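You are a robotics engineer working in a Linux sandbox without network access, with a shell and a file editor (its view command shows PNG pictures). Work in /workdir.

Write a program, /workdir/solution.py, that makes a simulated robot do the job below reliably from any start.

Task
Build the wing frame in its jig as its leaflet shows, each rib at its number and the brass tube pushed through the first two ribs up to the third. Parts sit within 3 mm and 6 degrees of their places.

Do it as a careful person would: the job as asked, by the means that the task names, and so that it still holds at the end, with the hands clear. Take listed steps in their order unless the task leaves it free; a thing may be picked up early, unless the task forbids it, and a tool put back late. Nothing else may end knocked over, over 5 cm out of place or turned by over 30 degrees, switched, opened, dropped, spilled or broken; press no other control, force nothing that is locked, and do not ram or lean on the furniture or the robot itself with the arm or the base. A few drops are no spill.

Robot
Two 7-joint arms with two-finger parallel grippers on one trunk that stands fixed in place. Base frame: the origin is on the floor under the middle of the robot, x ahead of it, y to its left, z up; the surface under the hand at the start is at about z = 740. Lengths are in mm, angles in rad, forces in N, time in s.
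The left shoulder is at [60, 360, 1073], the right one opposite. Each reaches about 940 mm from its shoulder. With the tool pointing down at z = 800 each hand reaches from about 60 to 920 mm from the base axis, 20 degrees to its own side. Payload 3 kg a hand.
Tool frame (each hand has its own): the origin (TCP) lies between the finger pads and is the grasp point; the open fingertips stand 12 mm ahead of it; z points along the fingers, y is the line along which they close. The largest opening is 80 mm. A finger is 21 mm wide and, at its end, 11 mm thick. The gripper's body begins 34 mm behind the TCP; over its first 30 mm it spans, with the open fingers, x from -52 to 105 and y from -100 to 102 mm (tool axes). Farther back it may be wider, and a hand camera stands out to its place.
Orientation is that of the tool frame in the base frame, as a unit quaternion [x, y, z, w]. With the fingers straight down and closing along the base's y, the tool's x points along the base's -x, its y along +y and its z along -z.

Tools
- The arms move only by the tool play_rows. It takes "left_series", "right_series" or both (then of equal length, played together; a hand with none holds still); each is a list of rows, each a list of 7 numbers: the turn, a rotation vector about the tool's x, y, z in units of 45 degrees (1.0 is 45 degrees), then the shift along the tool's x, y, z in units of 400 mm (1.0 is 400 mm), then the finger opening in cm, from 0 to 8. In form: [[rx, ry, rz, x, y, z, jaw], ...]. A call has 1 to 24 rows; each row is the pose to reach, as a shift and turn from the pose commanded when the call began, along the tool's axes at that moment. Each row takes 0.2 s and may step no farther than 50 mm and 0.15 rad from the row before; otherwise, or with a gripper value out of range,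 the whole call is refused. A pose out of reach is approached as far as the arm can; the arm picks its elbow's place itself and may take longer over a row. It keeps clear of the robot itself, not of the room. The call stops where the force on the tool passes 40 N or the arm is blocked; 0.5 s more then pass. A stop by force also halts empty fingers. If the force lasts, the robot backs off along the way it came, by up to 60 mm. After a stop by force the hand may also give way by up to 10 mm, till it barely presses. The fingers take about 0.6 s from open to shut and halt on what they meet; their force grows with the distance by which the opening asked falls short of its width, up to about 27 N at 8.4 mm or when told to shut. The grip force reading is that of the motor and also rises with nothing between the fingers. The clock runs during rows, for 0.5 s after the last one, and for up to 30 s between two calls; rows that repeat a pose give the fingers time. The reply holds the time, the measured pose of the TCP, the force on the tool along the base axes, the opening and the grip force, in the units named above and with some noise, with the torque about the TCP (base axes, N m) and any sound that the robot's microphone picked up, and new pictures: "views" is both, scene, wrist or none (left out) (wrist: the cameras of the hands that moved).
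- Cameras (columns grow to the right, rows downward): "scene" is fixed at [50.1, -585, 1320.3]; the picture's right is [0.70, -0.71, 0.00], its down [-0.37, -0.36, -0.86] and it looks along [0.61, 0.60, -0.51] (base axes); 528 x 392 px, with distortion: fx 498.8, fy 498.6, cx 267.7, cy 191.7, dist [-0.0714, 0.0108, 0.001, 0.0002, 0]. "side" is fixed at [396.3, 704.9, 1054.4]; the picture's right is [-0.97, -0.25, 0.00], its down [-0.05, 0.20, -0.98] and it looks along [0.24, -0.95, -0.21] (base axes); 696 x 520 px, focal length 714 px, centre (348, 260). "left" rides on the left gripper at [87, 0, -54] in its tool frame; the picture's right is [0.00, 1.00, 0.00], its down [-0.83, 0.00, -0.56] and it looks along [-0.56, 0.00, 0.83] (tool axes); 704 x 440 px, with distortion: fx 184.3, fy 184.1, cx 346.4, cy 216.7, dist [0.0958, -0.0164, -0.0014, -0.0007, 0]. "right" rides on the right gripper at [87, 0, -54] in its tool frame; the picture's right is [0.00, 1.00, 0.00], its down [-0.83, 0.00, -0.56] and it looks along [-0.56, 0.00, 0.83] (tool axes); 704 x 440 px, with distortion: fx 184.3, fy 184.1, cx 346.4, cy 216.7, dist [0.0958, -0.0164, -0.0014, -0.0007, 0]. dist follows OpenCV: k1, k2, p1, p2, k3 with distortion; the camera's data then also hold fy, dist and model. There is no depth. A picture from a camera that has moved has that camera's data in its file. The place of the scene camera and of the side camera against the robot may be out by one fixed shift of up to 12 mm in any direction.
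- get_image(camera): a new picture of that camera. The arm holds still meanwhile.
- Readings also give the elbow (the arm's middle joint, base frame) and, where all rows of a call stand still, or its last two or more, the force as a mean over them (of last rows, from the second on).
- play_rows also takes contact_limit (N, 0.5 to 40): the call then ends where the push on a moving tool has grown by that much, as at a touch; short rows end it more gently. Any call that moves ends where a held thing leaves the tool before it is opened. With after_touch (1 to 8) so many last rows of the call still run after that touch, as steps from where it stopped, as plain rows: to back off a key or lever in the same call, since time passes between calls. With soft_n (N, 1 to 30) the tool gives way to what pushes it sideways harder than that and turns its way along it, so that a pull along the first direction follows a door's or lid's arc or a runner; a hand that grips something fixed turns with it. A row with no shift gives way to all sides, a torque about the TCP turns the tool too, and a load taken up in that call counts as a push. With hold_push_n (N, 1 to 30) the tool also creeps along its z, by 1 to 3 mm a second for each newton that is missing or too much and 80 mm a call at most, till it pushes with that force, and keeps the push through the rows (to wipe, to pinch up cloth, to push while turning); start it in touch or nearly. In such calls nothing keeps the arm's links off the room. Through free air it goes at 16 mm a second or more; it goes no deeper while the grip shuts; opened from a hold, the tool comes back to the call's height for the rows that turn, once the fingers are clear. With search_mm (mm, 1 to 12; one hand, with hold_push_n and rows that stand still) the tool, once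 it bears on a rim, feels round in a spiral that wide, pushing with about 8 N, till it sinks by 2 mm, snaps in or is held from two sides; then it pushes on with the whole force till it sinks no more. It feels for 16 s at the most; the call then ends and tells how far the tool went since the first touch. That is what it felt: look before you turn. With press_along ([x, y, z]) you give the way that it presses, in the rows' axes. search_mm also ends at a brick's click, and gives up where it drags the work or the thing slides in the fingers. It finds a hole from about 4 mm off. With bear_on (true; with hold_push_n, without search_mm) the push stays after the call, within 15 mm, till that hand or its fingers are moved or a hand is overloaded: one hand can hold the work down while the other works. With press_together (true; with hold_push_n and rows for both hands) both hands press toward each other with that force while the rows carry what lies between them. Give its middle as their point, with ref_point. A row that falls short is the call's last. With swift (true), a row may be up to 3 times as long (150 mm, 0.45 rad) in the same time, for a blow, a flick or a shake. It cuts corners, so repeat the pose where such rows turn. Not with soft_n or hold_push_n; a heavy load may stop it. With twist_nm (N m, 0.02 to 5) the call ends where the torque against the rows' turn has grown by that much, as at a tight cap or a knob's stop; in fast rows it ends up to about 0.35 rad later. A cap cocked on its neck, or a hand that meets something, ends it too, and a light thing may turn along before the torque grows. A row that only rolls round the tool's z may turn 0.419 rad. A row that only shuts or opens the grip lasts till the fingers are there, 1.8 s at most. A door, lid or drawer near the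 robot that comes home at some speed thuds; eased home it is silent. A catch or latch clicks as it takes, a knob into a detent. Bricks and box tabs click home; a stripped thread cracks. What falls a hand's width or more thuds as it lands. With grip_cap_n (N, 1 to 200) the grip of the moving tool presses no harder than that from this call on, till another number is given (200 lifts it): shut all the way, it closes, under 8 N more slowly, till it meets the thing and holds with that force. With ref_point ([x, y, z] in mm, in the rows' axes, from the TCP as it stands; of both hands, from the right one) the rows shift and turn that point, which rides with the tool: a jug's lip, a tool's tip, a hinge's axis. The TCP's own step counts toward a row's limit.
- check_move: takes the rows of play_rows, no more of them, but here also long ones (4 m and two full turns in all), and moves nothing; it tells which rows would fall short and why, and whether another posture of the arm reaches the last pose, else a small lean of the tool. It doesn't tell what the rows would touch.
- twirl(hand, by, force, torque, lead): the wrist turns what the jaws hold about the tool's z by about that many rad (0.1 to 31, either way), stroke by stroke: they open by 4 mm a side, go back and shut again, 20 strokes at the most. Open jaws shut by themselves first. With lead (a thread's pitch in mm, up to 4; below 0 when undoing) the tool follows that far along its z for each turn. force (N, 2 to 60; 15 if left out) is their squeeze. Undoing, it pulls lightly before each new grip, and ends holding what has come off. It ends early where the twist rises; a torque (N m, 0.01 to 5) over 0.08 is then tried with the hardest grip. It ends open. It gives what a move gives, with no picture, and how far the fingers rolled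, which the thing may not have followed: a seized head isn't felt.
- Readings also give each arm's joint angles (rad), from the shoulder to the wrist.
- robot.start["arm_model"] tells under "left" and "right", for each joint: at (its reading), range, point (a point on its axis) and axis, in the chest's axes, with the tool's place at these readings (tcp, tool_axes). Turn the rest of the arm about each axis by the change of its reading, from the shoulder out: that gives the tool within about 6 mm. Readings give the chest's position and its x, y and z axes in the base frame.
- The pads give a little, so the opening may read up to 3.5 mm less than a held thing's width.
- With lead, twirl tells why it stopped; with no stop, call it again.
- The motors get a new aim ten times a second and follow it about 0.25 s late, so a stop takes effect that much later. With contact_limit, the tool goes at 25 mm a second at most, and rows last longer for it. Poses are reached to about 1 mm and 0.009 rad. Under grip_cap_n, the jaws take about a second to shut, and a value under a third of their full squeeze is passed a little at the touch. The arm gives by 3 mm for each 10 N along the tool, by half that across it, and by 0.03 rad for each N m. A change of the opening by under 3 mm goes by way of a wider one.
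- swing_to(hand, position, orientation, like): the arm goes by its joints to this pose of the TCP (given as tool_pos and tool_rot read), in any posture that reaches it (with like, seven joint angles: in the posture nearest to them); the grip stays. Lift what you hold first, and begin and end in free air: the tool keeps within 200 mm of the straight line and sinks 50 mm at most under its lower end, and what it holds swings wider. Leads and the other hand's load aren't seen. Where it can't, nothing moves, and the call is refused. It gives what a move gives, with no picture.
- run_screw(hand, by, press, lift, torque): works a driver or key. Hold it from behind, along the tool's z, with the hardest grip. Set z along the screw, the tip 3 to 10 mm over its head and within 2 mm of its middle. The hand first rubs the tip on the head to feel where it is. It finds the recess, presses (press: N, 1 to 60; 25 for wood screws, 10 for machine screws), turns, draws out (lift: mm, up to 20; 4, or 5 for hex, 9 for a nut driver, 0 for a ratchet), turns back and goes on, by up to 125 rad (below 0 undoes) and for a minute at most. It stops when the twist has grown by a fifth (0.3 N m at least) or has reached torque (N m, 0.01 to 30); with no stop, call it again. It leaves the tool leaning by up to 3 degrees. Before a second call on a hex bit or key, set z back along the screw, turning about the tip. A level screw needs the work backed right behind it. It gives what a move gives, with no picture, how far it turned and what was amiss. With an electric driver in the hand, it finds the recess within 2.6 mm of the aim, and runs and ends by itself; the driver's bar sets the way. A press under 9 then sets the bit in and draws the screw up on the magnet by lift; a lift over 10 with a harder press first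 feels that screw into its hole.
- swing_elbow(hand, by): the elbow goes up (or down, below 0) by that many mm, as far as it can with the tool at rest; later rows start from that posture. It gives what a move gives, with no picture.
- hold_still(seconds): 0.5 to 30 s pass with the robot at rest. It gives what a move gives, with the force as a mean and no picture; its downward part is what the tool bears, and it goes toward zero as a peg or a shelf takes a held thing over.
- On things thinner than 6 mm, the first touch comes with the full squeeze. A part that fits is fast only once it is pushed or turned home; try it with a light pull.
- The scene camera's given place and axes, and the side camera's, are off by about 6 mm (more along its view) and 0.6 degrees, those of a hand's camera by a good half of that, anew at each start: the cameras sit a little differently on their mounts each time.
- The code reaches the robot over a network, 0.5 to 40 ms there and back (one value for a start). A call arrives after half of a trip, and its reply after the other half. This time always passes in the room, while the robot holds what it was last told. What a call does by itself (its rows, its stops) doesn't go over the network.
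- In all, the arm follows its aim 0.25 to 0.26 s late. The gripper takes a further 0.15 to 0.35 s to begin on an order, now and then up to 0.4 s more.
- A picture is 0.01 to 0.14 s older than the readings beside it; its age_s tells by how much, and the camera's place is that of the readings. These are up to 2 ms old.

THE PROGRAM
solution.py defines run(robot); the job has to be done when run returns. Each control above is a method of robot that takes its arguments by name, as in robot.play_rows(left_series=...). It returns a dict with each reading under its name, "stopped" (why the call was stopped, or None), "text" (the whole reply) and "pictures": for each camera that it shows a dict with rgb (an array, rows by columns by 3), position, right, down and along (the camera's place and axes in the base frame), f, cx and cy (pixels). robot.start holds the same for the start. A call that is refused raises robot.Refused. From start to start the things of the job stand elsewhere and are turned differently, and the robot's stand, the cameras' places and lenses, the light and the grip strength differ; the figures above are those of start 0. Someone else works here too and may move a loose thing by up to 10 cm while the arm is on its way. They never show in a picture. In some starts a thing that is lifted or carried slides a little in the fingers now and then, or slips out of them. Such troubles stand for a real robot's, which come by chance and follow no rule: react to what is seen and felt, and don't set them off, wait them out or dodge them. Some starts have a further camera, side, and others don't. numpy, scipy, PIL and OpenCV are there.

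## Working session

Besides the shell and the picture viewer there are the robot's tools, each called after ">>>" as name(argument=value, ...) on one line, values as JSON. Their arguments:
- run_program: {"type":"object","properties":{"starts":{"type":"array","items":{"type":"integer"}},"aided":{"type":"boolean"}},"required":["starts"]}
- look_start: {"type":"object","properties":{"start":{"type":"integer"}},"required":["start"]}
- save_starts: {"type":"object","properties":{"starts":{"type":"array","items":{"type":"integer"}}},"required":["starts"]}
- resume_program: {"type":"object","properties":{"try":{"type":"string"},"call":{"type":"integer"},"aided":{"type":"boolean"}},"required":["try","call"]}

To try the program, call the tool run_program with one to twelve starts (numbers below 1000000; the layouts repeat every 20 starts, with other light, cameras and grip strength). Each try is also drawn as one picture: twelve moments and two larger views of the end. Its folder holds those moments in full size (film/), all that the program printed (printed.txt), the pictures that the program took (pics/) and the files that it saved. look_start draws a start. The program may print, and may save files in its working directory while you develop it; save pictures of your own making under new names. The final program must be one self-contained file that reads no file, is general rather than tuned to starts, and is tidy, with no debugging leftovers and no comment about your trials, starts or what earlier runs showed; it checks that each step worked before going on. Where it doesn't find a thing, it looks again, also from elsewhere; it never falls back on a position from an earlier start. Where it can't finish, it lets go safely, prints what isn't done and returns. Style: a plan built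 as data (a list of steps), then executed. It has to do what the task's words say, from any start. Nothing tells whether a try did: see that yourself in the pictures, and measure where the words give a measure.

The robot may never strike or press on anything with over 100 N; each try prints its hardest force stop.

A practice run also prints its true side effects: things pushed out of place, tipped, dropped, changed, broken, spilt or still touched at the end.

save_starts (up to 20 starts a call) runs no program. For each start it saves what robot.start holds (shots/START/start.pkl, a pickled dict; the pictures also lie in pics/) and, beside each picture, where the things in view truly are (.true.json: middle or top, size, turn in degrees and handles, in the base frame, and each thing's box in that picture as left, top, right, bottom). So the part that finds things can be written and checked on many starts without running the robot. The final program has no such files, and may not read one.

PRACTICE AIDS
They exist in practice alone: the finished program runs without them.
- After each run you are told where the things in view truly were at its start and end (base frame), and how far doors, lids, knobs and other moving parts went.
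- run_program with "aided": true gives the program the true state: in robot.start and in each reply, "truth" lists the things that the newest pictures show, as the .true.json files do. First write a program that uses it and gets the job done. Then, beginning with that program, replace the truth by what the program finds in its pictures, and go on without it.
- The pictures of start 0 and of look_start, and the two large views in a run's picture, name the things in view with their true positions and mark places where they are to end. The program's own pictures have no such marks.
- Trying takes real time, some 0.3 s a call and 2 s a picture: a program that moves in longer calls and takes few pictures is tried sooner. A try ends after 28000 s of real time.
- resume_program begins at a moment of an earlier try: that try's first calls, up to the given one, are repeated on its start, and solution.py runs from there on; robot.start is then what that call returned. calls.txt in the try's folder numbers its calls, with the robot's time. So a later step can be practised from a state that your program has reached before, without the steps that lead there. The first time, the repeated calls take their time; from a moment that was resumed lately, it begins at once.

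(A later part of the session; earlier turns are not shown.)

View /workdir/runs/055_start174/film.png

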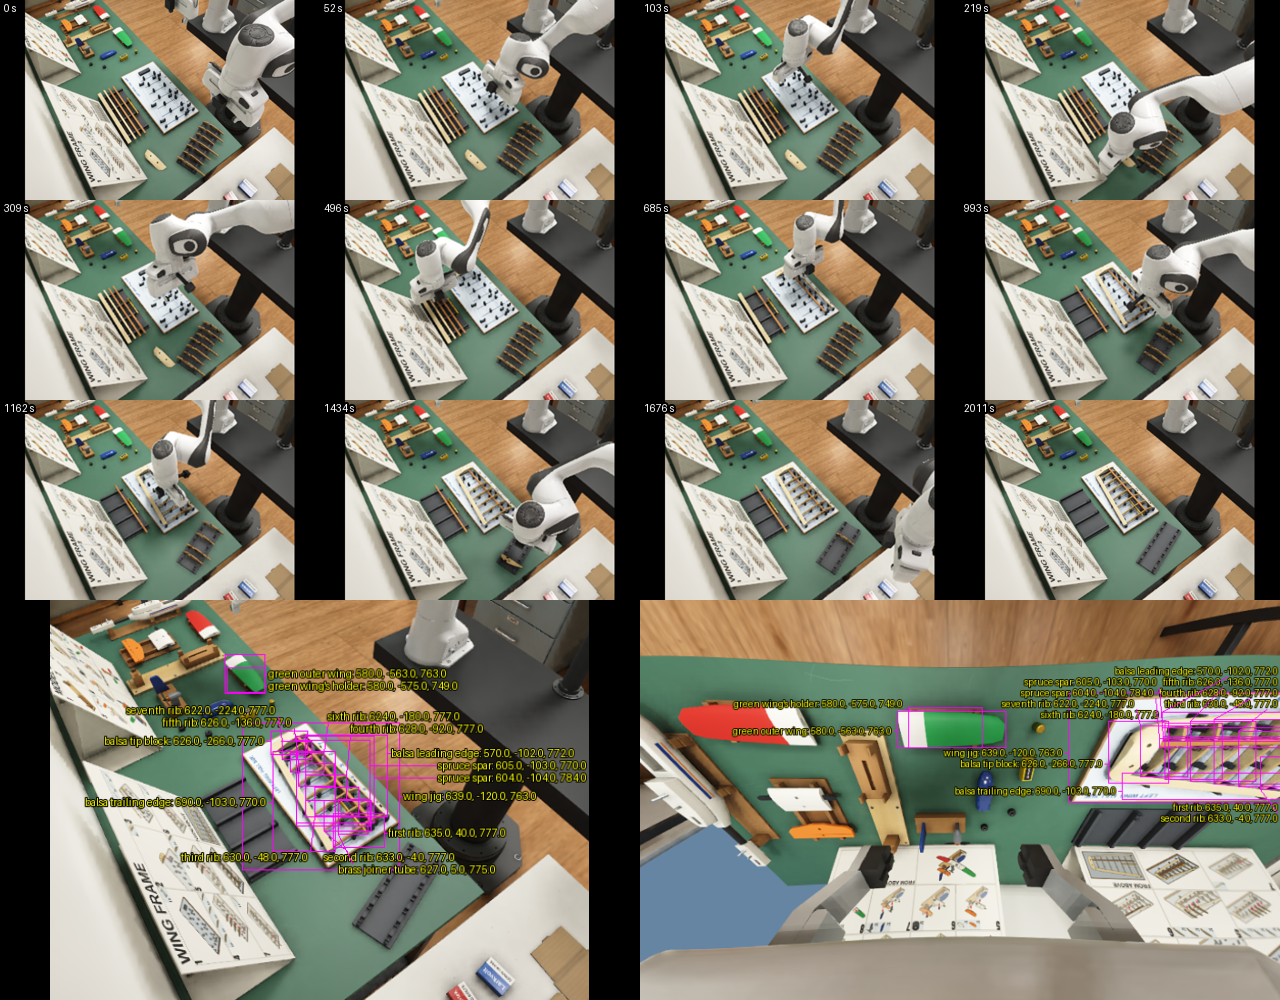

